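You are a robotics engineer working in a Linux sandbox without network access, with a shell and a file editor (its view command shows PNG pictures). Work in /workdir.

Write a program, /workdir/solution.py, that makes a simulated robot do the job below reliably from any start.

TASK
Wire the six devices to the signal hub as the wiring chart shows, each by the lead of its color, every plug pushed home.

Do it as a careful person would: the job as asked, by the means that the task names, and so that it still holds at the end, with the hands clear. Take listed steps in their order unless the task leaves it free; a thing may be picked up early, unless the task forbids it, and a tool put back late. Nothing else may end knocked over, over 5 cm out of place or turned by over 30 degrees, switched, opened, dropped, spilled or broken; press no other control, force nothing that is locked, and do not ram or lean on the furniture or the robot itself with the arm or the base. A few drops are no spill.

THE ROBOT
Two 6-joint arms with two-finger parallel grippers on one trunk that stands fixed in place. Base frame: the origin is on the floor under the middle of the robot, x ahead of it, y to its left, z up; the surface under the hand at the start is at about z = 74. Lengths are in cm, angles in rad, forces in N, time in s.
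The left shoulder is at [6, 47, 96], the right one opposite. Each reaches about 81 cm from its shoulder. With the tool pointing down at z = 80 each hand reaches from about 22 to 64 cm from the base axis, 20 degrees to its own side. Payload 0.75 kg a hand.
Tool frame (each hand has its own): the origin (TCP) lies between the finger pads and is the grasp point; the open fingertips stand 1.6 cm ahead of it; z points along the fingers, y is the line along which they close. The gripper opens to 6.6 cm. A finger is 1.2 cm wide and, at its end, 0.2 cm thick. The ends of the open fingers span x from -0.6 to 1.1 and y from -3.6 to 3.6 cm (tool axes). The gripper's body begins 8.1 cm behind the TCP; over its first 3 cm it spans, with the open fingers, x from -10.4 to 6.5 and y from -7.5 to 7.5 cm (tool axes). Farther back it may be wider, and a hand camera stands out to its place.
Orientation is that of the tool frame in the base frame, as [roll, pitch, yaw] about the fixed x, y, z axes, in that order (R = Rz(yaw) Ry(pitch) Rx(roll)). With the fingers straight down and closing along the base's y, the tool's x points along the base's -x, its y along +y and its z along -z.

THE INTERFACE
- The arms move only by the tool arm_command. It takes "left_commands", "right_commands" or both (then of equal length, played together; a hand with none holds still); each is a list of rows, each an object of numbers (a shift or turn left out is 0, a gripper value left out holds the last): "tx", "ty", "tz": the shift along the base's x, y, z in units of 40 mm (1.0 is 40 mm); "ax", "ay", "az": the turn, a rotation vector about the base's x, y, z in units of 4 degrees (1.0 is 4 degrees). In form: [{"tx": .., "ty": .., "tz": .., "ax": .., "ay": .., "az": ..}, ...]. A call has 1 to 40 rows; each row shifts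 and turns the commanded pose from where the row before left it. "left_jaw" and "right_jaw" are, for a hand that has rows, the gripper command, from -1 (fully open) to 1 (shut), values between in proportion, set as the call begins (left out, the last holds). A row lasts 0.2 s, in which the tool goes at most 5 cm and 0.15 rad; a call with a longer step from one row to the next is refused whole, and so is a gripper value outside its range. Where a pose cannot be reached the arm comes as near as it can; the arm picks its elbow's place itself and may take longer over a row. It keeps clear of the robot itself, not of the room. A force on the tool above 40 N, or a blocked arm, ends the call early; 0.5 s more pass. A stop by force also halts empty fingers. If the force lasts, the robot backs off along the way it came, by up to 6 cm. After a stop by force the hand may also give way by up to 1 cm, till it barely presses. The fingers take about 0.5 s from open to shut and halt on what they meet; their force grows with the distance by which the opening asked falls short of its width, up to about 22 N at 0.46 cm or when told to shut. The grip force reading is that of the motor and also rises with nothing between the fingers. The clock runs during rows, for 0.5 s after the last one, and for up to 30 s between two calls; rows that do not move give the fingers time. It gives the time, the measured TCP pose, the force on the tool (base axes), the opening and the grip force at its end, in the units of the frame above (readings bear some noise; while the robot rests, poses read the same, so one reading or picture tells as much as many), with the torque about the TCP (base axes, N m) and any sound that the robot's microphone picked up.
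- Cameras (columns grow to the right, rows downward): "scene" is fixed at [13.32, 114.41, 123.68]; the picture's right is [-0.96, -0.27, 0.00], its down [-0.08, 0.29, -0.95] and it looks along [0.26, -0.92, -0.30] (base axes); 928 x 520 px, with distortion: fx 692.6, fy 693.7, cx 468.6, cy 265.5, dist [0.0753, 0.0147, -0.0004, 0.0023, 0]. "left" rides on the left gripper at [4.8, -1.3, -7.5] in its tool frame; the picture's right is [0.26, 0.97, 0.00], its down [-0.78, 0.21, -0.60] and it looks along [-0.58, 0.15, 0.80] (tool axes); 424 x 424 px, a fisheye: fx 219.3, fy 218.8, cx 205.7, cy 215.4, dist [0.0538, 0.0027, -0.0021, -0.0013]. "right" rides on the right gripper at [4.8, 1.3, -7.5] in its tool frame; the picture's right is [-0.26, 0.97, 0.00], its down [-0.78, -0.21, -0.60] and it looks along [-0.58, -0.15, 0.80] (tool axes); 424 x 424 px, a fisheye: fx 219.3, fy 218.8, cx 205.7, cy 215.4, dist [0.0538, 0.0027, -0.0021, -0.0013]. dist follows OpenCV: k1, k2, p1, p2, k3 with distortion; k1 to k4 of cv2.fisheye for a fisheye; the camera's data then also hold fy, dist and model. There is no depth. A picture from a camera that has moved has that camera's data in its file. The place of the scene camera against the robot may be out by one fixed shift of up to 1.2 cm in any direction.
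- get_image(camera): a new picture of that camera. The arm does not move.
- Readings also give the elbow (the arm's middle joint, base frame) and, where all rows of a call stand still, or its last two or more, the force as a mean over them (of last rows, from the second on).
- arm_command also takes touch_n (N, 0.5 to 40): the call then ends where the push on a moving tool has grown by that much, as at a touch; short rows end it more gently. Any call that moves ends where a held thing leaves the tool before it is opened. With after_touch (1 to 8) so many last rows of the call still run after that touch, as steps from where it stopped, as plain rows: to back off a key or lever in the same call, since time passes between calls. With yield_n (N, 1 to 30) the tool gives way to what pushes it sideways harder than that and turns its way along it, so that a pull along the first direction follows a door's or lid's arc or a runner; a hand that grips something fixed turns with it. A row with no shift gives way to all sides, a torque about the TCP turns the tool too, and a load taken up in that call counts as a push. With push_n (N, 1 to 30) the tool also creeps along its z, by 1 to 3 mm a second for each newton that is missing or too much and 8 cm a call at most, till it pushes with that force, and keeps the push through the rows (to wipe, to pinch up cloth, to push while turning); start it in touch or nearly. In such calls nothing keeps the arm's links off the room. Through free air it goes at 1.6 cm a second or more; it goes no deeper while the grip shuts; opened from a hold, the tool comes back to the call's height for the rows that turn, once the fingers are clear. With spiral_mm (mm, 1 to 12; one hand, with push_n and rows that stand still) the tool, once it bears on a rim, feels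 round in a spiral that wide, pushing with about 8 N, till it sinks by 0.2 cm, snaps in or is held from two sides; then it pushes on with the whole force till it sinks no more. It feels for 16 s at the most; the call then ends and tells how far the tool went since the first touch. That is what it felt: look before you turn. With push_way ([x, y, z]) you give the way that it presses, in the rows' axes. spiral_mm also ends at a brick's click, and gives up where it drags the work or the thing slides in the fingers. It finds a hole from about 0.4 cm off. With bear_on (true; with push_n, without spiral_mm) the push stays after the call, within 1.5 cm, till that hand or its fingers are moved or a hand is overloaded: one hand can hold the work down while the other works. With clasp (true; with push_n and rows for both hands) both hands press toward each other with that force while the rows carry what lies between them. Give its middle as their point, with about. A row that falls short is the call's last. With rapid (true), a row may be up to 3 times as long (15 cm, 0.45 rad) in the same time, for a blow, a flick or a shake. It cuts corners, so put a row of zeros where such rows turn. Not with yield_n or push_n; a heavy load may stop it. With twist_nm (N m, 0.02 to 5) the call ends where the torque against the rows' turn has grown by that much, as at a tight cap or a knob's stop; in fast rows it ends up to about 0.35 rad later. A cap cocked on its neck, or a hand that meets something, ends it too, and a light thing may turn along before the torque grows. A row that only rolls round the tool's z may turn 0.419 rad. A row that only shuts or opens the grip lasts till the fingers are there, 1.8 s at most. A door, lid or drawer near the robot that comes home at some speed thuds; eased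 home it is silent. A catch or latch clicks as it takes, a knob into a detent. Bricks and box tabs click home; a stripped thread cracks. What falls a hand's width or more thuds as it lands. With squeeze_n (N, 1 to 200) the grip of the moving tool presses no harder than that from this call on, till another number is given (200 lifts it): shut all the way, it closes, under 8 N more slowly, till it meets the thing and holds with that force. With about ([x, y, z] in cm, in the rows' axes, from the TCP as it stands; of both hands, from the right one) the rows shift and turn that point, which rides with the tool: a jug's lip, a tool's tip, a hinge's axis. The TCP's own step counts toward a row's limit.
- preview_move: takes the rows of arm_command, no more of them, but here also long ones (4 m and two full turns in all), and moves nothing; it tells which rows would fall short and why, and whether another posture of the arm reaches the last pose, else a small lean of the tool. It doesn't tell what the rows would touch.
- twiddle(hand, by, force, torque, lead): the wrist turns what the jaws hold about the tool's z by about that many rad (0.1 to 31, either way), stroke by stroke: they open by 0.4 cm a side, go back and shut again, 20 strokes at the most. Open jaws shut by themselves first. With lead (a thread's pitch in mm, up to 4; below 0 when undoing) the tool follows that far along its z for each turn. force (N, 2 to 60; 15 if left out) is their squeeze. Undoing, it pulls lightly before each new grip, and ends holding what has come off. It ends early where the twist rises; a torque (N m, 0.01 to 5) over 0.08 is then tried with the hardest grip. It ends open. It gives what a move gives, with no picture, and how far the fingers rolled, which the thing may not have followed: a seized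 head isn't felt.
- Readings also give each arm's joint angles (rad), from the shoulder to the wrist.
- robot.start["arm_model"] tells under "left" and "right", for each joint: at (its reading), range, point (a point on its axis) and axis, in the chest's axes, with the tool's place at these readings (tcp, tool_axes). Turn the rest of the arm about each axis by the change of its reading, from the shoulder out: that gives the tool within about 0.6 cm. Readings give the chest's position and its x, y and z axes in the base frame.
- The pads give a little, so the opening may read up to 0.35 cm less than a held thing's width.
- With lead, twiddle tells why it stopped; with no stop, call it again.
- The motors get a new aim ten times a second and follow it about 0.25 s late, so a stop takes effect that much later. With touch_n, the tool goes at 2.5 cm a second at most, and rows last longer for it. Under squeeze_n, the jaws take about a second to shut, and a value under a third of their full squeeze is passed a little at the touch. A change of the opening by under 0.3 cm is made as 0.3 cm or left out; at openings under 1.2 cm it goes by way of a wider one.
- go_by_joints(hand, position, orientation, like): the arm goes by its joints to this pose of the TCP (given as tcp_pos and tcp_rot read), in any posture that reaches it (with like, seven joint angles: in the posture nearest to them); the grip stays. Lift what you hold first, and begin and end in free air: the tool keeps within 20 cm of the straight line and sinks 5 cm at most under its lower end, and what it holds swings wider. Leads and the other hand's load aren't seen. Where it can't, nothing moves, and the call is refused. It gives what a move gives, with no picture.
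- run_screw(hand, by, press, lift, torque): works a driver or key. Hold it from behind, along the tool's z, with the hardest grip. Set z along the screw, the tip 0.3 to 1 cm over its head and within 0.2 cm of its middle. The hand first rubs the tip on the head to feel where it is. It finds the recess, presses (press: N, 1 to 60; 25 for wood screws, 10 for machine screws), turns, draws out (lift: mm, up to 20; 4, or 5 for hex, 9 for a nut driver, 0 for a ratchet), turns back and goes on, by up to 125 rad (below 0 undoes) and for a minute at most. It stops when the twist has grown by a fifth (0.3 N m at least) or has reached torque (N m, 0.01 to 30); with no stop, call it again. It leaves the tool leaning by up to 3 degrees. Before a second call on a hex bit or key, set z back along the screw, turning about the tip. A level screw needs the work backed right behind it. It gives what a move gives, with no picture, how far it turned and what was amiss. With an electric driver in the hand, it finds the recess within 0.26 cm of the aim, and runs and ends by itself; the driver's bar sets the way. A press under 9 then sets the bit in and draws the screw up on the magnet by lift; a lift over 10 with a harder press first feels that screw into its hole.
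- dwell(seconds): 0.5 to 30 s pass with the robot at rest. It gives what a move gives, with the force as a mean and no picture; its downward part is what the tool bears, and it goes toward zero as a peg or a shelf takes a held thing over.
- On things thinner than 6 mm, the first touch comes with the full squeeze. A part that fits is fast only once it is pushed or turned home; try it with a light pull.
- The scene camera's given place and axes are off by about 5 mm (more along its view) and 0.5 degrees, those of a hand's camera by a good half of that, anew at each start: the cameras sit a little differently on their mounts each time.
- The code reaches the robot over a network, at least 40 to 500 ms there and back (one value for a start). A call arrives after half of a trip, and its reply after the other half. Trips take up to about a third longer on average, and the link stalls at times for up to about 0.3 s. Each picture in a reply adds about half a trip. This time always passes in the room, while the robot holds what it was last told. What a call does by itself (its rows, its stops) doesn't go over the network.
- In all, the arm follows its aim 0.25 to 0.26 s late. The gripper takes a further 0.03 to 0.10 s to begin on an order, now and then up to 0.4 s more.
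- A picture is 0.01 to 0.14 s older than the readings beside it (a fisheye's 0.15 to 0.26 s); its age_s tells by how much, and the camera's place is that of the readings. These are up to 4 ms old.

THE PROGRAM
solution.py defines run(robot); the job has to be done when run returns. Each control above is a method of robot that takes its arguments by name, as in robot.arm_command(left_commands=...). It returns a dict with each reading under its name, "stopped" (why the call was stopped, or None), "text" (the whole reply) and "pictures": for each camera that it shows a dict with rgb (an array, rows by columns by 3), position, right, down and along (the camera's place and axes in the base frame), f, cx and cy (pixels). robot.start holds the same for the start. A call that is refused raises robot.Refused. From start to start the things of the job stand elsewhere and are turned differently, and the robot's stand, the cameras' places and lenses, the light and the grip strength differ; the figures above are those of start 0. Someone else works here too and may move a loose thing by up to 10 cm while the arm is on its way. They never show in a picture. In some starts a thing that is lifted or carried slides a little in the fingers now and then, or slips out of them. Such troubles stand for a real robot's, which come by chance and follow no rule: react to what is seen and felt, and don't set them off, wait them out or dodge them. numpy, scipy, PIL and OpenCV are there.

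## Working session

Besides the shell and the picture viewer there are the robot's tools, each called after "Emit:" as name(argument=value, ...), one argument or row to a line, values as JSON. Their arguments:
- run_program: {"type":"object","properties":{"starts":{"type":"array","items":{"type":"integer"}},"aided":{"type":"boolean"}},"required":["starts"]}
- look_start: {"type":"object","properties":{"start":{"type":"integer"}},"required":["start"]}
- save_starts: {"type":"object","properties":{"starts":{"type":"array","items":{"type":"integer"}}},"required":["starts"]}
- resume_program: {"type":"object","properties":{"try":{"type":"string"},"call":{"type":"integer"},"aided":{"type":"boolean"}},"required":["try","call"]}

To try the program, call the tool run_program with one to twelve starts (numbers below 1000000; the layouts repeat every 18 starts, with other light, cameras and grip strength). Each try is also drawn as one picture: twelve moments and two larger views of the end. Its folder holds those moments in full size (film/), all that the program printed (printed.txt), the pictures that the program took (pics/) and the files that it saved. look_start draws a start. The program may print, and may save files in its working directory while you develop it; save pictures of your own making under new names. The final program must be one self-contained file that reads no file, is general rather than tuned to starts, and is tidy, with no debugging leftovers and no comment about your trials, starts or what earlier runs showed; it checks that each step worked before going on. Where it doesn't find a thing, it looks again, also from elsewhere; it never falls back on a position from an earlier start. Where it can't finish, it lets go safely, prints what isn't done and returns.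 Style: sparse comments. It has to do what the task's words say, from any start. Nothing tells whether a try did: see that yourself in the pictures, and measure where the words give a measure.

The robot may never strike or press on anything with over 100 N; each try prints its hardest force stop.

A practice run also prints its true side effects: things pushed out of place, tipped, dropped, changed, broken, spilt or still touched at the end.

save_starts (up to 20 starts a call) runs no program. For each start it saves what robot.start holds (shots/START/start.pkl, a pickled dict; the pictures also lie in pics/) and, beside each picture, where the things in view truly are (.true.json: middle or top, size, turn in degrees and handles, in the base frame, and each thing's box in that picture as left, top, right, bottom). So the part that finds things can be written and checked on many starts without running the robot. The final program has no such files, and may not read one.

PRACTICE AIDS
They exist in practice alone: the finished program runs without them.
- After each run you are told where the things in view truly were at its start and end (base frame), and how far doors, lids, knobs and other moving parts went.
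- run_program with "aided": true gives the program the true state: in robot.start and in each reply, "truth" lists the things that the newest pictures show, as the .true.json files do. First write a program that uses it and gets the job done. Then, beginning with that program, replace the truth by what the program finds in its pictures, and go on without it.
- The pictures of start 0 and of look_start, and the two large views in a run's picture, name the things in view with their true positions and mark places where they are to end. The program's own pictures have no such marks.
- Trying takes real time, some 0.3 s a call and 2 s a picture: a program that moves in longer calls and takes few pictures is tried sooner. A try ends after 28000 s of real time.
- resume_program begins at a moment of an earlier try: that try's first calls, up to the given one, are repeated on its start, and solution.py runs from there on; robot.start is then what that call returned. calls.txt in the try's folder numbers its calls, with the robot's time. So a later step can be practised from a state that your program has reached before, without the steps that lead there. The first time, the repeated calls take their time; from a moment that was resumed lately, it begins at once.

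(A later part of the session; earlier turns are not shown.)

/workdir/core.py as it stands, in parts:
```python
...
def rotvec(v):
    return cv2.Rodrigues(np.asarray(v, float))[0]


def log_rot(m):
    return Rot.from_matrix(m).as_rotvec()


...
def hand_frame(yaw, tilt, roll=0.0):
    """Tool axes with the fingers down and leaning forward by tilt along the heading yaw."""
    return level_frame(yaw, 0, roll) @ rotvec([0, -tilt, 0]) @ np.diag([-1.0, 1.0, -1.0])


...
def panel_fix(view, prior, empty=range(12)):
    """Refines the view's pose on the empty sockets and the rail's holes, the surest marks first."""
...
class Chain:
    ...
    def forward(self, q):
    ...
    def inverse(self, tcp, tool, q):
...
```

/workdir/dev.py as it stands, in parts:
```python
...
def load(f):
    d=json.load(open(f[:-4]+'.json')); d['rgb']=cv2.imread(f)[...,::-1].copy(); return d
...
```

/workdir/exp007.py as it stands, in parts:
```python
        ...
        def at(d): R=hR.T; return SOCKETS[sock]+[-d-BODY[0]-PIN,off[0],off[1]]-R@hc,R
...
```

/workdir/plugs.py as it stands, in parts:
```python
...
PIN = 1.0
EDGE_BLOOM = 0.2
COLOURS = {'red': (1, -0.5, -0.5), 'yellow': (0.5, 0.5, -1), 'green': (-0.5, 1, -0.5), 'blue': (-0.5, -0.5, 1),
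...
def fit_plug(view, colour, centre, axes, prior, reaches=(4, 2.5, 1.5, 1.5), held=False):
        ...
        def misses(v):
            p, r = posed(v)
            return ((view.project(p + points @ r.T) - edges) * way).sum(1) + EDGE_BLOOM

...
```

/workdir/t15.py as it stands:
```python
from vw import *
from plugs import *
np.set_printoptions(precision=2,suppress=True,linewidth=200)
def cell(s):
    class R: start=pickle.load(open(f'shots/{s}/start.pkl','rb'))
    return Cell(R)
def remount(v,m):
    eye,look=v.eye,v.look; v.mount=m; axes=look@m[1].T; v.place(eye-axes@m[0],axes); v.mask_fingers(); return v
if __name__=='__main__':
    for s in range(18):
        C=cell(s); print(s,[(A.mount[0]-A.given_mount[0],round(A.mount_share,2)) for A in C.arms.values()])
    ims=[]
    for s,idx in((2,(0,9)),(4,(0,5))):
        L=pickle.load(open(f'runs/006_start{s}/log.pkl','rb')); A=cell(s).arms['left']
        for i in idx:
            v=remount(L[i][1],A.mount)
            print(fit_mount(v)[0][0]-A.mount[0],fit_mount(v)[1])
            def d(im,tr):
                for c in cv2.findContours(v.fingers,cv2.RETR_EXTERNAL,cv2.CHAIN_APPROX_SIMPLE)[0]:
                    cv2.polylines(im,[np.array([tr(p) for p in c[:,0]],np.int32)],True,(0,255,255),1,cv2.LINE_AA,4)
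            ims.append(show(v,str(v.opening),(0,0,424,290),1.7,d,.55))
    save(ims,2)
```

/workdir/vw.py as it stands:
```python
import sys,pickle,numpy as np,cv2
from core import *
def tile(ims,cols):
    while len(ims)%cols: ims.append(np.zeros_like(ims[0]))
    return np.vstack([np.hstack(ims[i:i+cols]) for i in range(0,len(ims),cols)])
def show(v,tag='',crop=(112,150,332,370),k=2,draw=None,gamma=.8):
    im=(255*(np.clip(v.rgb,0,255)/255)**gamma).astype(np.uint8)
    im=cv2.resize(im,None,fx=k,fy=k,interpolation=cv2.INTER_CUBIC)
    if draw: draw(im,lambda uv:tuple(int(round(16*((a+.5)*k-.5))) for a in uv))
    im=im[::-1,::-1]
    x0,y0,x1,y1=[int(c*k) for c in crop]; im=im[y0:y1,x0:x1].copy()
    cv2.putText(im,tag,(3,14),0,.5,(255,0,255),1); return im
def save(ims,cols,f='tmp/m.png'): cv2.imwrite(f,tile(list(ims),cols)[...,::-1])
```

```bash
cd /workdir && for s in 0 2 4 5; do echo "### $s"; grep -E "====|      tip|seat|heard|stop" runs/009_start$s/log.txt | cut -c1-420; done
```

```text
### 0
==== left red 4 (0, 0)
      tip [-0.15  0.01  0.08] [-10.5  11.4   1.8] 39.5 None []
      tip [ 0.51 -0.19 -0.49] [  8.1 -11.    3.1] 44.8 stopped in row 3 (left hand): the force on the tool passed its limit at 40 N (the readings are from after the stop); the commanded pose is now the measured one ['the left tool went since the first touch: [0.53, -0.01, -0.37]', 'stops so far: 1, the hardest at 40 N', 'stopped in row 3 (left hand): the force on the tool passed its limit at 40 N (the readings are fr
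      tip [ 0.6  -0.   -0.52] [  6.4 -10.5   1.6] 46.8 None ['stops so far: 1, the hardest at 40 N']
   seat [-2.16  0.   -0.17] [ 3.12 -0.51  1.03] 1.0
==== left red 2 (0, 0)
      tip [-0.14  0.05 -0.02] [-6.8  6.3  1.8] 77.6 None ['stops so far: 1, the hardest at 40 N']
      tip [ 1.05 -0.19 -0.25] [ 1.2 -3.1  4.1] 87.1 stopped in row 3 (left hand): it sank and bears again, or is held from two sides; the commanded pose is now the measured one ['the left tool went since the first touch: [0.88, -0.02, -0.07]', 'heard: snap', 'stops so far: 1, the hardest at 40 N', 'stopped in row 3 (left hand): it sank and bears again, or is held from two sides; the commanded pose is now the measured
      tip [ 1.16 -0.06 -0.22] [ 2.  -3.1  2.1] 89.1 None ['stops so far: 1, the hardest at 40 N']
   seat [-1.39  0.02 -0.18] [3.1  0.05 0.75] 1.0
==== right green 11 (0, 0)
      tip [-0.03 -0.   -0.23] [-6.2 -2.   2.7] 122.5 None ["right joints allow a turn about the tool's z of: [1.571, -4.712]", 'stops so far: 1, the hardest at 40 N']
      tip [ 1.52 -0.12 -0.15] [-1.2  1.4  4.5] 128.6 stopped in row 3 (right hand): it sank and bears again, or is held from two sides; the commanded pose is now the measured one ["right joints allow a turn about the tool's z of: [1.92, -4.189]", 'the right tool went since the first touch: [0.84, 0.02, 0.06]', 'heard: snap', 'stops so far: 1, the hardest at 40 N', 'stopped in row 3 (right hand): it sank and bears aga
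      tip [ 1.32 -0.02 -0.26] [-1.3  0.3 -0.4] 130.7 None ["right joints allow a turn about the tool's z of: [1.92, -4.189]", 'stops so far: 1, the hardest at 40 N']
   seat [-1.3  -0.04 -0.13] [-2.19  2.31 -0.41] 1.0
==== right green 7 (0, 0)
      tip [ 0.08  0.04 -0.09] [-5.4 -5.9  2. ] 162.2 None ["right joints allow a turn about the tool's z of: [1.745, -4.189]", 'stops so far: 1, the hardest at 40 N']
      tip [ 1.79  0.33 -0.37] [2.2 2.2 0.1] 178.9 stopped in row 3 (right hand): the force on the tool passed its limit at 40 N (the readings are from after the stop); the commanded pose is now the measured one ["right joints allow a turn about the tool's z of: [1.92, -4.014]", 'the right tool went since the first touch: [0.06, 0.24, 0.03]', 'stops so far: 2, the hardest at 40 N', 'stopped in row 3 (right hand): the 
      tip [ 1.68  0.47 -0.4 ] [2.4 3.2 0.4] 180.9 None ["right joints allow a turn about the tool's z of: [1.92, -4.014]", 'stops so far: 2, the hardest at 40 N']
   seat [-1.57  0.    0.  ] [0. 0. 0.] 0.0
### 2
==== left red 4 (0.15, 0)
      tip [-0.32  0.02 -0.14] [-8.9 13.   2.1] 34.0 None []
      tip [ 0.58 -0.06 -0.18] [-8.9 10.5  0.1] 38.7 stopped in row 3 (left hand): it sank and bears again, or is held from two sides; the commanded pose is now the measured one ['the left tool went since the first touch: [0.47, 0.03, 0.02]', 'stopped in row 3 (left hand): it sank and bears again, or is held from two sides; the commanded pose is now the measured one']
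      tip [ 0.58 -0.07 -0.15] [-8.2 11.  -0.8] 40.2 None []
   seat [-2.05  0.15 -0.17] [ 3.03 -0.5  -3.15] 0.9583333333333334
==== left red 2 (0, 0.15)
      tip [-0.11 -0.01  0.12] [-7.1  6.5  0.7] 66.7 None []
      tip [ 1.09 -0.02 -0.19] [-1.4  1.4  2.3] 72.3 stopped in row 3 (left hand): it sank and bears again, or is held from two sides; the commanded pose is now the measured one ['the left tool went since the first touch: [0.73, -0.01, 0.0]', 'heard: snap', 'stopped in row 3 (left hand): it sank and bears again, or is held from two sides; the commanded pose is now the measured one']
      tip [ 1.14 -0.04 -0.17] [-0.9  0.4  1.3] 73.8 None []
   seat [-1.39  0.   -0.12] [2.69 2.74 0.57] 1.0
==== right green 11 (-0.15, 0)
      tip [-0.49 -0.1  -0.2 ] [-28.   -4.3  11.5] 102.8 None ["right joints allow a turn about the tool's z of: [2.269, -4.014]"]
      tip [-1.31  0.24 -0.1 ] [ 1.2 -0.3  1. ] 107.8 stopped in row 3 (right hand): the force on the tool passed its limit at 49 N (the readings are from after the stop); the commanded pose is now the measured one ["right joints allow a turn about the tool's z of: [2.269, -3.84]", 'the right tool went since the first touch: [-0.67, 0.23, 0.31]', 'stops so far: 1, the hardest at 49 N', 'stopped in row 3 (right hand): 
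      tip [-1.32  0.25 -0.11] [-1.1 -0.6  1.5] 109.3 None ["right joints allow a turn about the tool's z of: [2.269, -3.84]", 'stops so far: 1, the hardest at 49 N']
   seat [-1.57  0.    0.  ] [0. 0. 0.] 0.0
==== right green 7 (0, -0.15)
      tip [-0.01  0.02 -0.28] [-6.3 -5.3  2.6] 135.8 None ["right joints allow a turn about the tool's z of: [1.571, -4.363]", 'stops so far: 1, the hardest at 49 N']
      tip [ 0.82 -0.04 -0.18] [1.7 2.7 1.2] 143.3 stopped in row 3 (right hand): it sank and bears again, or is held from two sides; the commanded pose is now the measured one ["right joints allow a turn about the tool's z of: [1.745, -4.189]", 'the right tool went since the first touch: [0.53, -0.16, 0.12]', 'stops so far: 1, the hardest at 49 N', 'stopped in row 3 (right hand): it sank and bears again, or is held f
      tip [ 0.73 -0.01 -0.25] [2.3 3.2 1.7] 144.8 None ["right joints allow a turn about the tool's z of: [1.745, -4.189]", 'stops so far: 1, the hardest at 49 N']
   seat [-1.97 -0.13 -0.2 ] [-2.9   0.78  2.21] 1.0
### 4
==== left red 4 (0.3, 0)
      tip [-0.18  0.26  0.05] [-9.3 12.1  2.4] 28.9 None []
      tip [ 0.58 -0.1  -0.46] [  7.8 -10.9   2.7] 35.6 stopped in row 3 (left hand): the force on the tool passed its limit at 40 N (the readings are from after the stop); the commanded pose is now the measured one ['the left tool went since the first touch: [0.51, -0.02, -0.23]', 'stops so far: 1, the hardest at 40 N', 'stopped in row 3 (left hand): the force on the tool passed its limit at 40 N (the readings are fr
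      tip [ 0.74 -0.03 -0.44] [ 6.2 -9.5  2.7] 36.7 None ['stops so far: 1, the hardest at 40 N']
   seat [-2.03  0.02 -0.15] [2.56 0.22 0.41] 1.0
==== left red 2 (0, 0.3)
      tip [-0.11  0.06  0.33] [-7.7  6.1  2.9] 60.2 None ['stops so far: 1, the hardest at 40 N']
      tip [ 0.92 -0.05 -0.12] [-1.4  2.1  1.2] 64.9 stopped in row 3 (left hand): it sank and bears again, or is held from two sides; the commanded pose is now the measured one ['the left tool went since the first touch: [0.72, 0.0, 0.02]', 'heard: snap', 'stops so far: 1, the hardest at 40 N', 'stopped in row 3 (left hand): it sank and bears again, or is held from two sides; the commanded pose is now the measured on
      tip [ 1.11  0.02 -0.08] [-2.3  2.7  1.4] 66.0 None ['stops so far: 1, the hardest at 40 N']
   seat [-1.39  0.02 -0.1 ] [2.94 2.3  0.44] 1.0
==== right green 11 (-0.3, 0)
  go [-12.73 -25.93  -2.59] miss [-0.28 -0.12  0.67] [ 0.65 -0.13 -0.91] F [-2.6 -2.2  4.9] open 2.9 stopped in row 4 (right hand): the force on the tool passed its limit at 44 N (the readings are from after the stop); the commanded pose is now the measured one 79.2 []
      tip [ 0.06 -0.28  0.11] [-5.  -3.2  3.3] 89.4 None ["right joints allow a turn about the tool's z of: [2.094, -4.014]", 'stops so far: 2, the hardest at 44 N']
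      tip [ 0.31  0.33 -0.19] [-3.2 -0.4  0.4] 93.3 stopped in row 3 (right hand): the force on the tool passed its limit at 40 N (the readings are from after the stop); the commanded pose is now the measured one ["right joints allow a turn about the tool's z of: [2.094, -4.014]", 'the right tool went since the first touch: [0.06, 0.33, -0.28]', 'stops so far: 3, the hardest at 44 N', 'stopped in row 3 (right hand): 
      tip [ 0.29  0.41 -0.2 ] [ 0.1  0.1 -0.1] 94.5 None ["right joints allow a turn about the tool's z of: [2.094, -4.014]", 'stops so far: 3, the hardest at 44 N']
   seat [-1.57  0.    0.  ] [0. 0. 0.] 0.0
==== right green 7 (0, -0.3)
      tip [ 0.01 -0.05 -0.22] [-7.7 -7.1  2.2] 117.8 None ["right joints allow a turn about the tool's z of: [4.887, -1.222]", 'stops so far: 3, the hardest at 44 N']
      tip [ 0.73  0.16 -0.47] [-0.3  0.5  3.1] 125.0 stopped in row 3 (right hand): it sank and bears again, or is held from two sides; the commanded pose is now the measured one ["right joints allow a turn about the tool's z of: [5.061, -1.047]", 'the right tool went since the first touch: [0.52, -0.01, -0.13]', 'stops so far: 3, the hardest at 44 N', 'stopped in row 3 (right hand): it sank and bears again, or is he
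      tip [ 0.7   0.06 -0.48] [-0.2 -0.1  0.9] 126.2 None ["right joints allow a turn about the tool's z of: [5.061, -1.047]", 'stops so far: 3, the hardest at 44 N']
   seat [-2.13  0.05 -0.24] [-4.51 -0.81 -1.83] 1.0
### 5
==== left red 4 (0.5, 0)
      tip [-0.37  0.3  -0.09] [-8.1  6.3  2.8] 35.9 None []
      tip [ 0.61  0.02 -0.04] [ 2.3 -3.7  2.3] 44.6 stopped in row 3 (left hand): it sank and bears again, or is held from two sides; the commanded pose is now the measured one ['the left tool went since the first touch: [0.98, 0.02, 0.17]', 'heard: snap', 'stopped in row 3 (left hand): it sank and bears again, or is held from two sides; the commanded pose is now the measured one']
      tip [ 1.05 -0.01 -0.33] [-0.8  1.5  1.2] 46.2 None []
   seat [-1.5   0.06 -0.17] [-0.21 -0.23 -0.68] 0.9791666666666666
==== left red 2 (0, 0.5)
      tip [-0.24  0.16  0.27] [-4.6  4.6  2.3] 74.4 None []
      tip [-0.03 -0.49 -0.38] [-11.1  -7.7   4.8] 92.0 None ['the left tool went since the first touch: [0.12, -0.22, -0.34]']
      tip [ 0.34 -0.14  0.22] [-11.2  -8.2   2.8] 93.7 None []
   seat [-1.91 -0.01 -0.02] [-2.84  0.14 -2.3 ] 0.08163265306122448
==== right green 11 (0, -0.5)
      tip [ 0.02  0.02 -0.32] [-5.3 -0.3  3. ] 122.6 None ["right joints allow a turn about the tool's z of: [4.538, -1.571]", 'stops so far: 1, the hardest at 40 N']
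      tip [2.42 0.2  0.29] [-26.8   4.5  15.6] 141.2 None ["right joints allow a turn about the tool's z of: [5.934, -0.349]", 'the right tool went since the first touch: [0.1, -0.3, 0.57]', 'stops so far: 1, the hardest at 40 N']
      tip [1.99 0.11 0.08] [-25.1   3.9  15.5] 142.9 None ["right joints allow a turn about the tool's z of: [5.934, -0.349]", 'stops so far: 1, the hardest at 40 N']
   seat [-1.57  0.    0.  ] [0. 0. 0.] 0.0
==== right green 7 (-0.5, 0)
      tip [-0.05 -0.43  0.07] [-6.7 -6.4  0.6] 168.6 None ["right joints allow a turn about the tool's z of: [4.887, -1.047]", 'stops so far: 1, the hardest at 40 N']
      tip [ 8.06 -0.3  -0.08] [-5.5 -5.1  0.6] 181.4 None ["right joints allow a turn about the tool's z of: [5.236, -0.873]", 'stops so far: 1, the hardest at 40 N']
      tip [ 7.86 -0.44 -0.18] [-6.5 -5.2  0.5] 183.1 None ["right joints allow a turn about the tool's z of: [5.236, -0.873]", 'stops so far: 1, the hardest at 40 N']
   seat [-1.57  0.    0.  ] [0. 0. 0.] 0.0
```

```bash
cd /workdir && sed -i 's/sum(1) + EDGE_BLOOM/sum(1) - EDGE_SHRINK/; s/EDGE_BLOOM = 0.2/EDGE_SHRINK = 0.22/' plugs.py && for s in 0 2 5; do echo "### $s"; awk '/==== right/{f=1} /d2.5/{f=0} f' runs/009_start$s/log.txt | grep -v "^  go \[-17" | cut -c1-170; done; cat > t23.py <<'E'
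from vw import *
ims=[]
for s,k in ((0,1),(2,0),(5,0),(5,1)):
    L,M=pickle.load(open(f'runs/009_start{s}/log.pkl','rb'))
    idx=[i for i,l in enumerate(L) if l[0]=='at' and l[1]=='right'][k]
    ims+=[show(L[i][2],f'{s} {L[i][0]}',(60,130,360,400),1.25) for i in (idx-2,idx,idx+1,idx+4)]
save(ims,4)
E
rm tmp/m.png; python t23.py
```

```text
### 0
==== right green 11 (0, 0)
survey [] 2 err [ 1.52  0.55 -0.33] [-0.45  2.25 -3.17] sd [0.34 0.33 0.24 0.49 0.88 0.83]
  go [ -5.77 -28.8    2.41] miss [ 0.11  0.21 -0.13] [0.8  0.03 0.06] F [-5.2 -1.3  3.6] open 2.9 None 102.6 []
above [] 0 err [ 1.52  0.55 -0.33] [-0.45  2.25 -3.17] sd [0.3  0.3  0.3  1.14 1.14 1.14]
   plug [(array([ -5.57, -27.92,  -4.06]), np.float64(1.0))]
  go [ -6.11 -27.99  -0.39] miss [-0.06 -0.19 -0.12] [ 0.01  0.32 -0.35] F [ 0.3 -0.2  1. ] open 2.9 None 105.1 []
above [] 0 err [ 1.52  0.55 -0.33] [-0.45  2.25 -3.17] sd [0.3  0.3  0.3  1.14 1.14 1.14]
   plug [(array([ -5.77, -27.81,  -4.14]), np.float64(1.0))]
  go [ -6.32 -27.88  -2.59] miss [ 0.15 -0.01 -0.01] [-0.04 -0.21  0.48] F [-3.6 -2.9  4.6] open 2.9 None 107.6 []
shut 1.4 [0.29 0.06 0.02]
  go [ -6.32 -27.88   2.41] miss [ 0.06  0.02 -0.08] [ 0.03  0.26 -0.12] F [ 2.2 -0.6 -3.6] open 1.4 None 111.9 []
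  go [ -6.97 -32.5    1.57] miss [-0.17 -0.11 -0.03] [-0.22  0.06 -0.16] F [ 7.3  2.6 -3.7] open 1.4 None 113.8 []
d4 [9] 14 err [ 1.26  0.69 -0.09] [ 0.17  0.88 -3.4 ] sd [0.09 0.04 0.09 0.19 0.36 0.27]
   hand [ 0.38 -0.06 -1.77] [-0.05  2.41  0.2 ] 0.95 36 sd [0.03 0.01 0.03 0.27 0.51 0.2 ] tip [-4.29 -0.05  0.03] rot [ 0.27  1.09 -0.12]
  go [ -5.68 -32.44   1.75] miss [0.11 0.08 0.06] [ 0.4  -0.12 -0.42] F [-3.9 -0.5  3.3] open 1.4 None 116.2 []
==== right green 7 (0, 0)
survey [10] 2 err [ 0.94  0.87 -0.25] [ 0.47  1.77 -3.21] sd [0.35 0.31 0.21 0.53 0.81 1.03]
  go [ -5.01 -36.49   2.41] miss [-0.06  0.24 -0.21] [ 0.11  0.39 -0.22] F [-6.3  0.5  2.5] open 2.9 None 141.2 []
above [9] 16 err [ 0.82  1.28 -0.19] [ 1.37  1.66 -2.87] sd [0.08 0.02 0.06 0.15 0.32 0.19]
   plug [(array([ -4.73, -35.73,  -3.98]), np.float64(1.0))]
  go [ -5.27 -35.84  -0.39] miss [0.11 0.04 1.89] [ 0.87  0.3  -1.86] F [-1.9  0.5  2.7] open 2.9 None 143.3 []
above [9] 14 err [ 0.87  1.27 -0.19] [ 1.4   1.69 -2.81] sd [0.08 0.02 0.07 0.15 0.32 0.19]
   plug [(array([ -4.68, -35.71,  -3.99]), np.float64(1.0))]
  go [ -5.22 -35.83  -2.59] miss [0.16 0.   3.79] [ 0.67  0.27 -1.6 ] F [-2.6  0.   1.9] open 2.9 None 145.3 []
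shut 0.0 [0.16 0.01 3.77]
  go [ -5.22 -35.83   2.41] miss [-0.25 -0.05 -0.15] [0.31 0.5  0.38] F [ 6.4  0.7 -5.3] open 0.0 None 149.2 []
  go [-7.06 -5.1   5.17] miss [ 0.19 -0.52 -0.71] [-1.03  0.01 -0.29] F [-5.3 -8.2  2.3] open 0.0 None 153.2 []
d4 [3, 5, 9, 10] 37 err [ 1.18  0.75 -0.44] [-0.15  2.25 -2.61] sd [0.02 0.01 0.02 0.03 0.18 0.04]
   hand [ 0.41  0.   -5.17] [0. 0. 0.] 0.0 0 sd [0.2  0.05 0.2  0.29 4.56 0.57] tip [-3.57 -1.3  -0.86] rot [-2.61  0.58 -0.12]
  go [-5.56 -5.1   5.17] miss [-0.01  0.28 -0.15] [-0.26 -0.18  0.3 ] F [-3.  -4.4  1.8] open 0.0 None 155.6 []
### 2
==== right green 11 (-0.15, 0)
survey [] 0 err [ 1.78 -1.15  0.45] [-6.29 -0.29  1.67] sd [0.4  0.4  0.4  1.71 1.71 1.71]
  go [-12.85 -31.47   2.41] miss [0.36 0.07 0.14] [-0.34 -0.19  0.06] F [-4.8 -5.   2.7] open 2.89 None 85.3 []
above [] 0 err [ 1.78 -1.15  0.45] [-6.29 -0.29  1.67] sd [0.3  0.3  0.3  1.14 1.14 1.14]
   plug [(array([-13.94, -30.86,  -3.89]), np.float64(0.98))]
  go [-14.4  -30.56  -0.39] miss [-0.15 -0.2   0.06] [ 0.08 -0.25 -0.57] F [ 1.2 -0.7  2.9] open 2.89 None 87.5 []
above [] 0 err [ 1.78 -1.15  0.45] [-6.29 -0.29  1.67] sd [0.3  0.3  0.3  1.14 1.14 1.14]
   plug [(array([-14.35, -30.83,  -3.9 ]), np.float64(1.0))]
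  go [-14.82 -30.53  -2.59] miss [0.26 0.12 0.  ] [ 0.02 -0.01 -0.13] F [-1.8 -4.1  4.3] open 2.89 None 89.6 []
shut 1.4 [ 0.39  0.26 -0.01]
  go [-14.82 -30.53   2.41] miss [0.21 0.18 0.17] [0.12 0.15 0.08] F [ 3.1  1.  -5.9] open 1.4 None 93.2 []
  go [ -7.09 -32.65   1.3 ] miss [-0.31 -0.09 -0.2 ] [ 0.38  0.72 -0.35] F [-4.5 -0.9  3.3] open 1.4 None 95.5 []
d4 [9, 11] 11 err [ 1.3  -0.91 -0.01] [-5.74 -0.43  4.07] sd [0.07 0.04 0.05 0.09 0.31 0.24]
   hand [ 0.29 -0.06 -1.27] [-0.16 -2.47  1.33] 0.95 35 sd [0.03 0.01 0.02 0.27 0.55 0.22] tip [-4.9   0.17 -0.55] rot [ 0.8  -1.89  3.57]
  go [ -5.47 -32.59   1.28] miss [-0.17 -0.11 -0.18] [-0.36  0.38  0.38] F [-5.  -1.3  1.8] open 1.4 None 97.6 []
==== right green 7 (0, -0.15)
survey [10] 6 err [ 0.6  -0.8  -0.35] [-4.8   2.37  4.17] sd [0.2  0.27 0.2  0.43 0.75 0.65]
  go [ -8.02 -24.8    2.41] miss [ 0.13 -0.15 -0.22] [-0.49 -0.07  0.46] F [-4.1 -4.8  1.6] open 2.85 None 118.2 []
above [9] 13 err [ 1.23 -1.11  0.27] [-5.65  1.7   3.38] sd [0.05 0.04 0.05 0.14 0.41 0.19]
   plug [(array([ -7.62, -25.24,  -3.98]), np.float64(1.0))]
  go [ -8.12 -25.02  -0.39] miss [-0.19 -0.07 -0.13] [-0.02  0.25 -0.01] F [0.8 0.3 3.2] open 2.85 None 120.4 []
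above [] 0 err [ 1.23 -1.11  0.27] [-5.65  1.7   3.38] sd [0.3  0.3  0.3  1.14 1.14 1.14]
   plug [(array([ -7.69, -25.24,  -4.02]), np.float64(1.0))]
  go [ -8.19 -25.01  -2.59] miss [0.29 0.05 0.16] [-0.07 -0.09 -0.15] F [-4.6 -3.7  5.2] open 2.85 None 122.4 []
shut 1.4 [0.53 0.25 0.19]
  go [ -8.19 -25.01   2.41] miss [-0.13 -0.33 -0.08] [-0.47  0.14 -0.01] F [ 5.7  2.7 -5.3] open 1.4 None 126.0 []
  go [-6.82 -5.1   1.46] miss [ 0.12 -0.15 -0.53] [-0.63  0.25 -0.4 ] F [-5.7 -7.4  1.1] open 1.36 None 128.7 []
d4 [3] 25 err [ 1.33 -1.19  0.06] [-5.97  0.45  3.08] sd [0.02 0.02 0.04 0.04 0.33 0.06]
   hand [ 0.18 -0.05 -1.53] [-0.07 -1.37  0.36] 0.89 32 sd [0.03 0.01 0.03 0.27 0.56 0.2 ] tip [-3.77 -0.31 -0.68] rot [-1.01 -2.37 -0.32]
  go [-5.3  -5.05  1.38] miss [-0.08  0.15 -0.18] [ 0.15 -0.17  0.18] F [-6.4 -7.6  2. ] open 1.36 None 130.7 []
### 5
==== right green 11 (0, -0.5)
survey [] 6 err [0.5  0.18 0.89] [-1.12 -0.48  3.26] sd [0.24 0.33 0.2  0.64 0.77 0.75]
  go [ -5.64 -35.42   2.41] miss [0.23 0.49 0.03] [ 0.84 -0.06  0.38] F [-4.7 -0.1  4.4] open 2.9 None 105.7 []
above [] 0 err [0.5  0.18 0.89] [-1.12 -0.48  3.26] sd [0.3  0.3  0.3  1.14 1.14 1.14]
   plug [(array([ -4.73, -35.03,  -3.26]), np.float64(0.9591836734693877))]
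  go [ -5.2  -35.32  -0.39] miss [-0.03  0.11  0.29] [ 0.12  0.   -0.24] F [-4.1  0.5  3.8] open 2.9 None 107.8 []
above [] 0 err [0.5  0.18 0.89] [-1.12 -0.48  3.26] sd [0.3  0.3  0.3  1.14 1.14 1.14]
   plug [(array([ -4.67, -35.12,  -3.12]), np.float64(0.8775510204081632))]
  go [ -5.14 -35.41  -2.59] miss [-0.02  0.1   1.05] [ 0.15 -0.89  0.82] F [-20.6  -2.8  23.1] open 2.98 None 110.0 []
shut 2.22 [0.07 0.13 1.09]
  go [ -5.14 -35.41   2.41] miss [-0.15  0.33  0.23] [0.16 0.04 0.35] F [ 2.2 -0.3 -5.4] open 2.22 None 113.2 []
  go [ -7.13 -32.5    1.13] miss [ 1.1  -1.07  0.76] [-0.15 -0.67 14.35] F [ 2.9 -1.3 -1.7] open 2.22 None 114.8 []
d4 [9] 13 err [ 0.17 -0.43  0.21] [-1.48 -0.35  1.43] sd [0.07 0.03 0.07 0.14 0.33 0.18]
   hand [ 0.47 -0.02 -1.49] [0.   3.28 0.12] 0.02 1 sd [0.19 0.05 0.16 0.28 3.53 0.56] tip [-3.23 -1.09 -0.52] rot [-0.86  2.74 12.65]
  go [ -5.78 -32.48   0.96] miss [-0.47 -0.16  0.14] [-0.49  0.19 -0.14] F [-4.1 -2.2  3.6] open 2.22 None 117.2 []
==== right green 7 (-0.5, 0)
survey [] 0 err [-0.12 -0.46 -0.02] [-1.77  0.75  1.28] sd [0.37 0.34 0.36 1.48 0.94 1.25]
  go [-10.71 -28.76   2.41] miss [-2.15 -0.27  2.73] [ -1.14   3.75 -10.16] F [-3.9  0.9  2.9] open 2.86 None 151.6 []
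above [] 0 err [-0.12 -0.46 -0.02] [-1.77  0.75  1.28] sd [0.3  0.3  0.3  1.14 1.14 1.14]
   plug [(array([ -9.51, -28.91,  -4.05]), np.float64(1.0))]
  go [ -9.99 -29.17  -0.39] miss [-2.61  0.18  5.02] [ -1.18   3.33 -10.02] F [-0.8 -0.3  2.7] open 2.86 None 153.2 []
above [10] 4 err [-0.12 -0.46 -0.02] [-1.77  0.75  1.28] sd [0.18 0.19 0.14 0.41 0.69 0.73]
   plug [(array([ -9.41, -28.94,  -3.97]), np.float64(1.0))]
  go [ -9.89 -29.21  -2.59] miss [-2.62  0.21  6.81] [-1.45  3.16 -9.79] F [-2.4 -1.9  2.7] open 2.86 None 154.9 []
shut 0.0 [-2.54  0.21  6.81]
  go [ -9.89 -29.21   2.41] miss [-2.05 -0.03  1.25] [-2.53  1.46 -7.3 ] F [-2.8 -0.6  4.1] open 0.0 None 157.9 []
  go [-9.99 -5.6   8.01] miss [-0.25 -0.17 -0.78] [-0.91  0.13 -0.19] F [-3.  -7.4  1.7] open 0.0 None 161.0 []
d4 [3, 5, 6, 9, 10] 42 err [ 0.06 -0.6   0.28] [-1.44 -1.94  0.54] sd [0.04 0.02 0.04 0.03 0.21 0.04]
   hand [ 3.33 -0.   -8.01] [-0.  0. -0.] 0.0 0 sd [0.2  0.05 0.2  0.29 4.56 0.57] tip [-3.68 -0.99 -0.29] rot [-0.55 -2.64 -0.91]
  go [-8.49 -5.6   8.01] miss [-0.15  0.06  0.08] [-0.29  0.03  0.04] F [-6.4 -7.2  0.3] open 0.0 None 163.1 []
```

View /workdir/tmp/m.png

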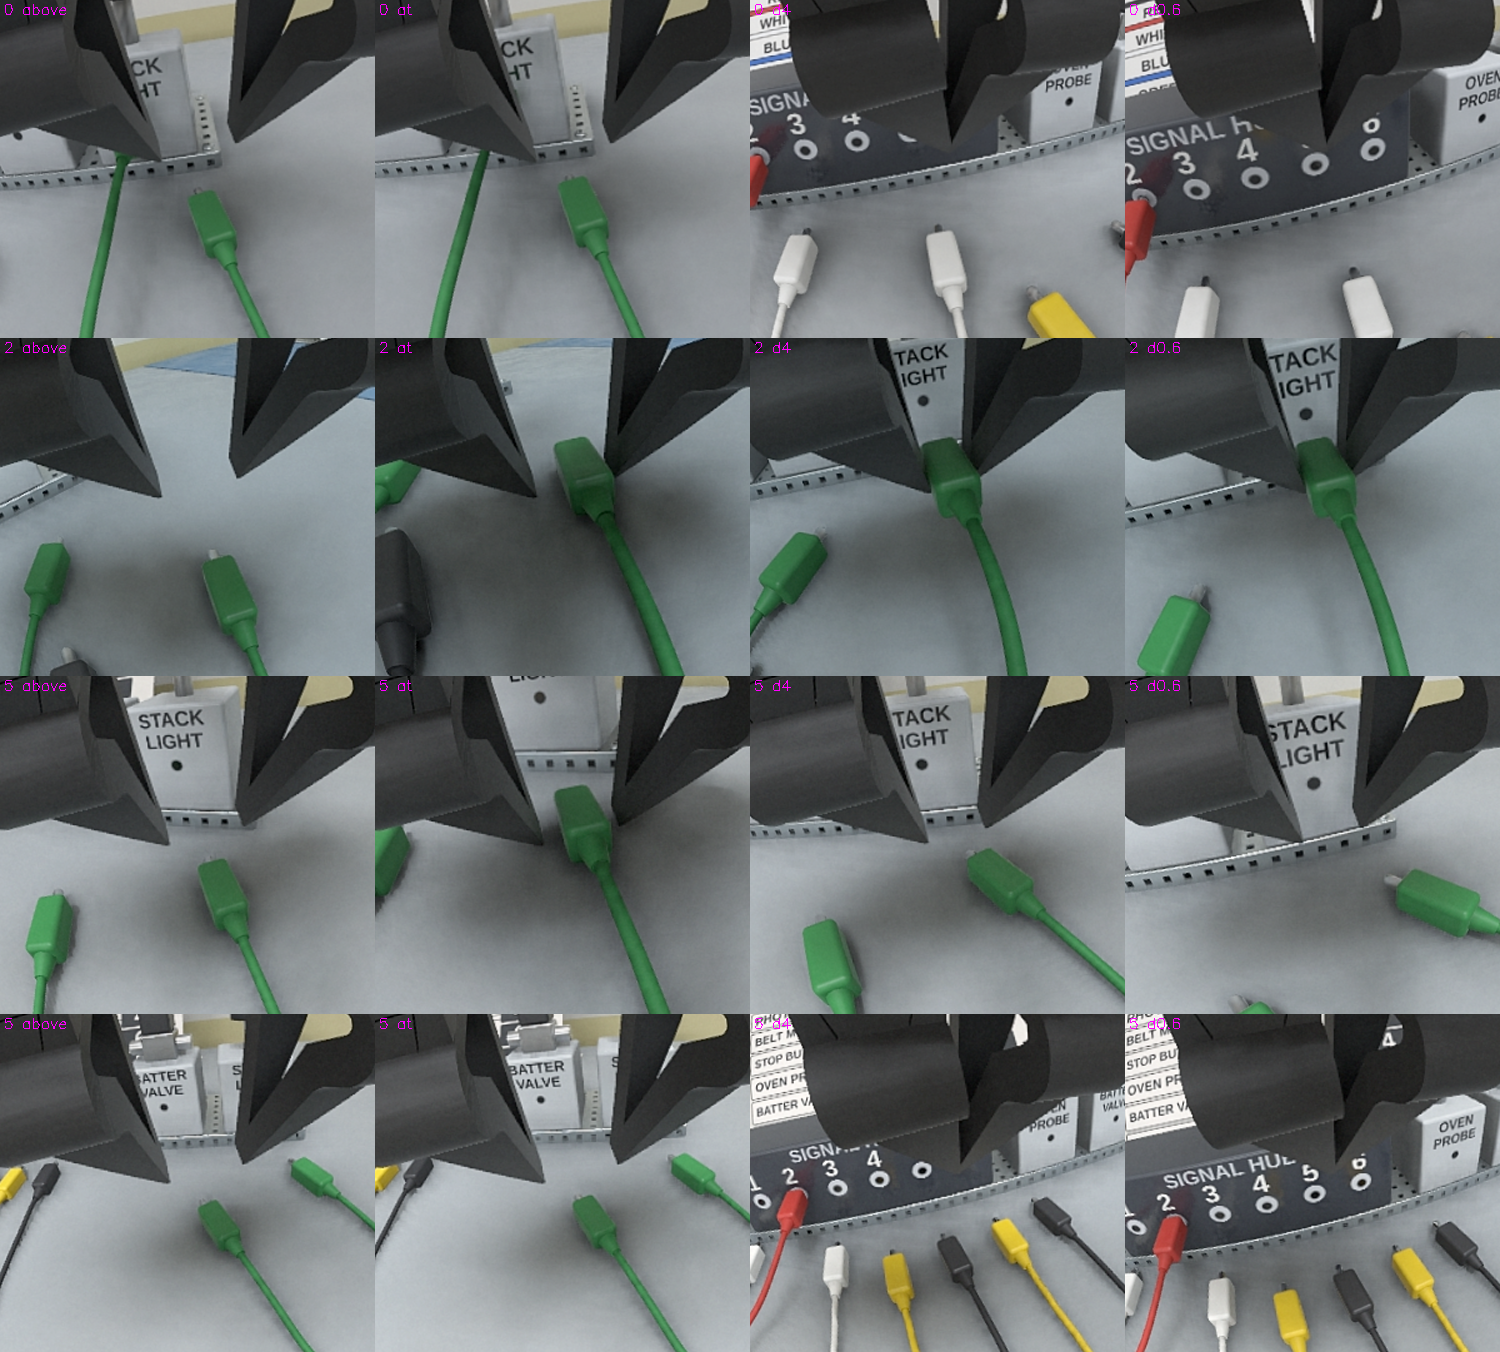

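```bash
cd /workdir && cat > t24.py <<'E'
from t15 import *
np.set_printoptions(precision=2,suppress=True,linewidth=220)
C=cell(0); O=np.array([52,-4,78.475]); A=C.arms['right']; ch=A.chain; print(ch.range.T, ch.at)
def ik(A,p,R):
    ch=A.chain; q=ch.at.copy(); p0,R0,_=ch.forward(q)
    for t in np.linspace(0,1,15): q,m=ch.inverse(p0+t*(p+O-p0),rotvec(t*log_rot(R@R0.T))@R0,q)
    return q,m
for side,ys in(('right',(1.7,-1.7,-8.5,-16.5,-24.5,-32.5)),('left',(1.7,5.1,16.5,32.5))):
  for y in ys:
    print(side,y,*[f"| {t}: {(lambda q,m:np.array2string(q[2:],precision=1)+('!' if m>.1 else ''))(*ik(C.arms[side],np.array([-2.1,y,1.15]),hand_frame(0,t*DEG)))}" for t in (25,30,40,50)])
print('picks: wrist pitch for yaw -35,-15,0,15,35 at tilt 20 | 30 | 40')
for x in(-4,-10,-16,-24):
  for y in(0,-15,-27,-38):
    print(x,y,*['| '+' '.join((lambda q,m:f'{q[4]:5.2f}'+('!' if m>.1 else ' '))(*ik(A,np.array([x,y,-2.6]),hand_frame(a*DEG,t*DEG))) for a in(-35,-15,0,15,35)) for t in(20,30,40)])
E
python t24.py; cat > t25.py <<'E'
from t15 import *
for s in (0,2,4,5):
  L,M=pickle.load(open(f'runs/009_start{s}/log.pkl','rb')); C=cell(s)
  for side in('left','right'):
    ch=C.arms[side].chain; H=[];Y=[];W=[];T=[]
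    for tag,sd,v,q,err,x in L:
        if sd!=side or tag in('at','end','pushed','open','d1.4','d2.5'): continue
        t0,a0=v.tcp,v.axes; f=panel_fix(v,[.6]*3+[.04]*3)
        if f['holes']<10 or not f['sockets']: continue
        p,R,J=ch.forward(q); O=np.array([52,-4,78.475])
        y=np.r_[v.tcp+O-p,log_rot(v.axes@R.T)]
        B=np.eye(6); B[:3,3:]=np.cross(np.eye(3),v.tcp).T
        Jt=np.zeros((6,3)); Jt[3:]=R
        H.append(np.c_[J,B,Jt]); Y.append(y); W.append(np.linalg.inv(np.linalg.cholesky(f['cov']+np.diag([.1]*3+[.004]*3)**2))); T.append(tag)
    pr=np.r_[[.04]*6,3,3,1,.003,.003,.02,[.005]*3]
    Aa=np.vstack([w@h for w,h in zip(W,H)]+[np.diag(1/pr)]); b=np.concatenate([w@y for w,y in zip(W,Y)]+[0*pr]); z=np.linalg.lstsq(Aa,b,rcond=None)[0]
    r=np.array([y-h@z for y,h in zip(Y,H)])*[1,1,1,57,57,57]
    print(s,side,len(Y),'raw sd',np.std(Y,0)*[1,1,1,57,57,57],'res',r.std(0),'dq',z[:6]*57,'panel',z[6:12]*[1,1,1,57,57,57])
E
python t25.py
```

```text
[[-3.05 -1.82  0.03 -3.05 -1.83 -3.05]
 [ 3.05  1.22  3.11  3.05  2.2   3.05]] [ 0.87  0.12  1.21 -0.    1.83  0.87]
right 1.7 | 25: [ 0.9 -0.4  1.   1.1] | 30: [ 1.  -0.5  0.9  1.2] | 40: [ 1.1 -0.8  0.8  1.4] | 50: [ 1.2 -1.1  0.8  1.7]
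right -1.7 | 25: [ 1.1 -0.4  0.9  1.1] | 30: [ 1.2 -0.6  0.8  1.2] | 40: [ 1.3 -0.9  0.7  1.5] | 50: [ 1.4 -1.2  0.7  1.8]
right -8.5 | 25: [ 1.4 -0.5  0.7  1.1] | 30: [ 1.5 -0.6  0.7  1.2] | 40: [ 1.6 -1.   0.6  1.7] | 50: [ 1.7 -1.4  0.6  2.1]
right -16.5 | 25: [ 1.7 -0.5  0.6  1. ] | 30: [ 1.8 -0.7  0.5  1.3] | 40: [ 1.9 -1.3  0.4  1.8] | 50: [ 1.9 -1.8  0.6  2.3]
right -24.5 | 25: [ 1.9 -0.5  0.4  0.9] | 30: [ 2.  -0.8  0.3  1.2] | 40: [ 2.1 -1.6  0.3  2.1] | 50: [ 2.1 -2.1  0.5  2.6]
right -32.5 | 25: [ 2.  -0.4  0.3  0.7] | 30: [ 2.1 -0.8  0.2  1.1] | 40: [ 2.2 -2.2  0.3  2.4] | 50: [ 2.3 -2.6  0.5  2.9]
left 1.7 | 25: [ 0.2 -0.4  1.4  1. ]! | 30: [ 0.5 -0.5  1.2  1.1] | 40: [ 0.8 -0.7  1.   1.3] | 50: [ 0.9 -1.   0.9  1.6]
left 5.1 | 25: [ 0.8 -0.4  1.1  1.1] | 30: [ 0.9 -0.5  1.   1.2] | 40: [ 1.  -0.8  0.9  1.4] | 50: [ 1.1 -1.1  0.8  1.7]
left 16.5 | 25: [ 1.4 -0.5  0.7  1.1] | 30: [ 1.5 -0.6  0.7  1.2] | 40: [ 1.6 -1.   0.6  1.7] | 50: [ 1.7 -1.4  0.6  2.1]
left 32.5 | 25: [ 1.9 -0.5  0.4  0.9] | 30: [ 2.  -0.8  0.3  1.2] | 40: [ 2.1 -1.7  0.3  2.1] | 50: [ 2.1 -2.1  0.5  2.6]
picks: wrist pitch for yaw -35,-15,0,15,35 at tilt 20 | 30 | 40
-4 0 |  1.34   1.09   0.93   0.81   0.71  |  1.36   1.01   0.79   0.60   0.42  |  1.40   0.99   0.73   0.49   0.19 
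-4 -15 |  0.86   0.68   0.56   0.46   0.42  |  0.87   0.63   0.44   0.27   0.13  |  0.94   0.66   0.47   0.29  -0.16 
-4 -27 |  0.63   0.46   0.35   0.29   0.32  |  0.63   0.40   0.23   0.07   0.16  |  0.72   0.50   0.37   0.30   0.33 
-4 -38 |  0.46   0.31   0.23   0.24   0.35  |  0.45   0.24   0.09   0.11   0.31  |  0.56   0.42   0.37  -0.37   0.46 
-10 0 |  1.19   0.98   0.84   0.71   0.60  |  1.24   0.95   0.75   0.56   0.34  |  1.32   0.98   0.74   0.51   0.22 
-10 -15 |  0.79   0.61   0.49   0.38   0.30  |  0.84   0.61   0.43   0.26   0.04  |  0.93   0.69   0.52   0.38   0.28 
-10 -27 |  0.55   0.39   0.27   0.18   0.19  |  0.61   0.41   0.27   0.15   0.17  |  0.73   0.56   0.48   0.44   0.44 
-10 -38 |  0.38   0.22   0.12   0.11   0.25  |  0.44   0.28   0.21  -0.21   0.31  |  0.60   0.53   0.52   0.52   0.54 
-16 0 |  1.11   0.92   0.78   0.65   0.52  |  1.19   0.93   0.74   0.55   0.32  |  1.29   0.99   0.77   0.56   0.29 
-16 -15 |  0.74   0.57   0.45   0.33   0.21  |  0.82   0.61   0.46   0.30   0.12  |  0.94   0.72   0.58   0.47   0.40 
-16 -27 |  0.51   0.35   0.23   0.12   0.07  |  0.60   0.44   0.34   0.27  -0.26  |  0.74   0.62   0.58   0.58  -0.58 
-16 -38 |  0.33   0.18   0.07   0.05   0.19  |  0.45   0.37   0.34  -0.34   0.37  |  0.65   0.65   0.68   0.69   0.65 
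-24 0 |  1.06   0.89   0.76   0.63   0.47  |  1.17   0.94   0.77   0.58   0.35  |  1.30   1.03   0.83   0.64   0.40 
-24 -15 |  0.71   0.56   0.44   0.32   0.16  |  0.83   0.65   0.51   0.39   0.26  |  0.97   0.78   0.66   0.58   0.54 
-24 -27 |  0.48   0.35   0.25   0.17  -0.10  |  0.61   0.50   0.44   0.42   0.43  |  0.77   0.68   0.68   0.74   0.81 
-24 -38 |  0.31   0.24   0.21   0.21   0.23  |  0.50   0.51   0.56   0.58   0.53  |  0.70   0.81   0.96   1.03   0.87 
0 left 8 raw sd [0.31 0.3  0.22 0.38 0.54 0.85] res [0.03 0.06 0.06 0.03 0.29 0.05] dq [ 1.26 -0.05  0.45 -5.63 -1.1  -2.04] panel [-0.82 -0.83  0.05  0.11 -0.11 -0.5 ]
0 right 9 raw sd [0.18 0.21 0.14 0.48 0.5  0.48] res [0.04 0.04 0.03 0.11 0.28 0.06] dq [-0.65 -0.08  0.83  2.58  1.01 -0.03] panel [ 0.69 -0.15  0.41  0.05  0.01 -0.08]
2 left 8 raw sd [0.04 0.03 0.05 0.04 0.32 0.12] res [0.04 0.01 0.05 0.03 0.25 0.06] dq [ 0.13 -0.08  0.47 -0.06 -0.66  0.49] panel [-0.09  0.03  0.28 -0.04  0.04 -0.02]
2 right 8 raw sd [0.44 0.19 0.29 0.63 1.28 0.77] res [0.06 0.04 0.09 0.2  0.28 0.26] dq [ 0.26 -0.3   1.16 -1.26  2.93 -4.13] panel [1.38 0.21 0.34 0.07 0.14 0.02]
4 left 10 raw sd [0.24 0.15 0.19 0.31 1.04 0.69] res [0.08 0.05 0.13 0.08 0.6  0.14] dq [ 0.68  0.05  0.38 -2.4  -3.21  2.14] panel [-1.23 -0.18  0.2   0.04 -0.11 -0.14]
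4 right 5 raw sd [0.18 0.38 0.19 0.8  0.44 0.66] res [0.03 0.03 0.05 0.06 0.26 0.03] dq [ 0.99  0.25 -0.25 -3.66 -0.89  0.58] panel [-0.76  0.43  0.01 -0.08 -0.05  0.15]
5 left 7 raw sd [0.21 0.18 0.18 0.44 0.44 0.52] res [0.04 0.03 0.05 0.07 0.23 0.08] dq [-1.08 -0.1   0.1   4.47 -0.87 -0.83] panel [-0.24  0.58  0.13 -0.02  0.01  0.31]
5 right 6 raw sd [0.08 0.32 0.15 0.78 0.93 0.71] res [0.04 0.02 0.02 0.07 0.17 0.05] dq [ 0.73  0.44 -0.42 -2.92 -0.77  1.56] panel [-0.59  0.38  0.05 -0.09 -0.01  0.04]
```

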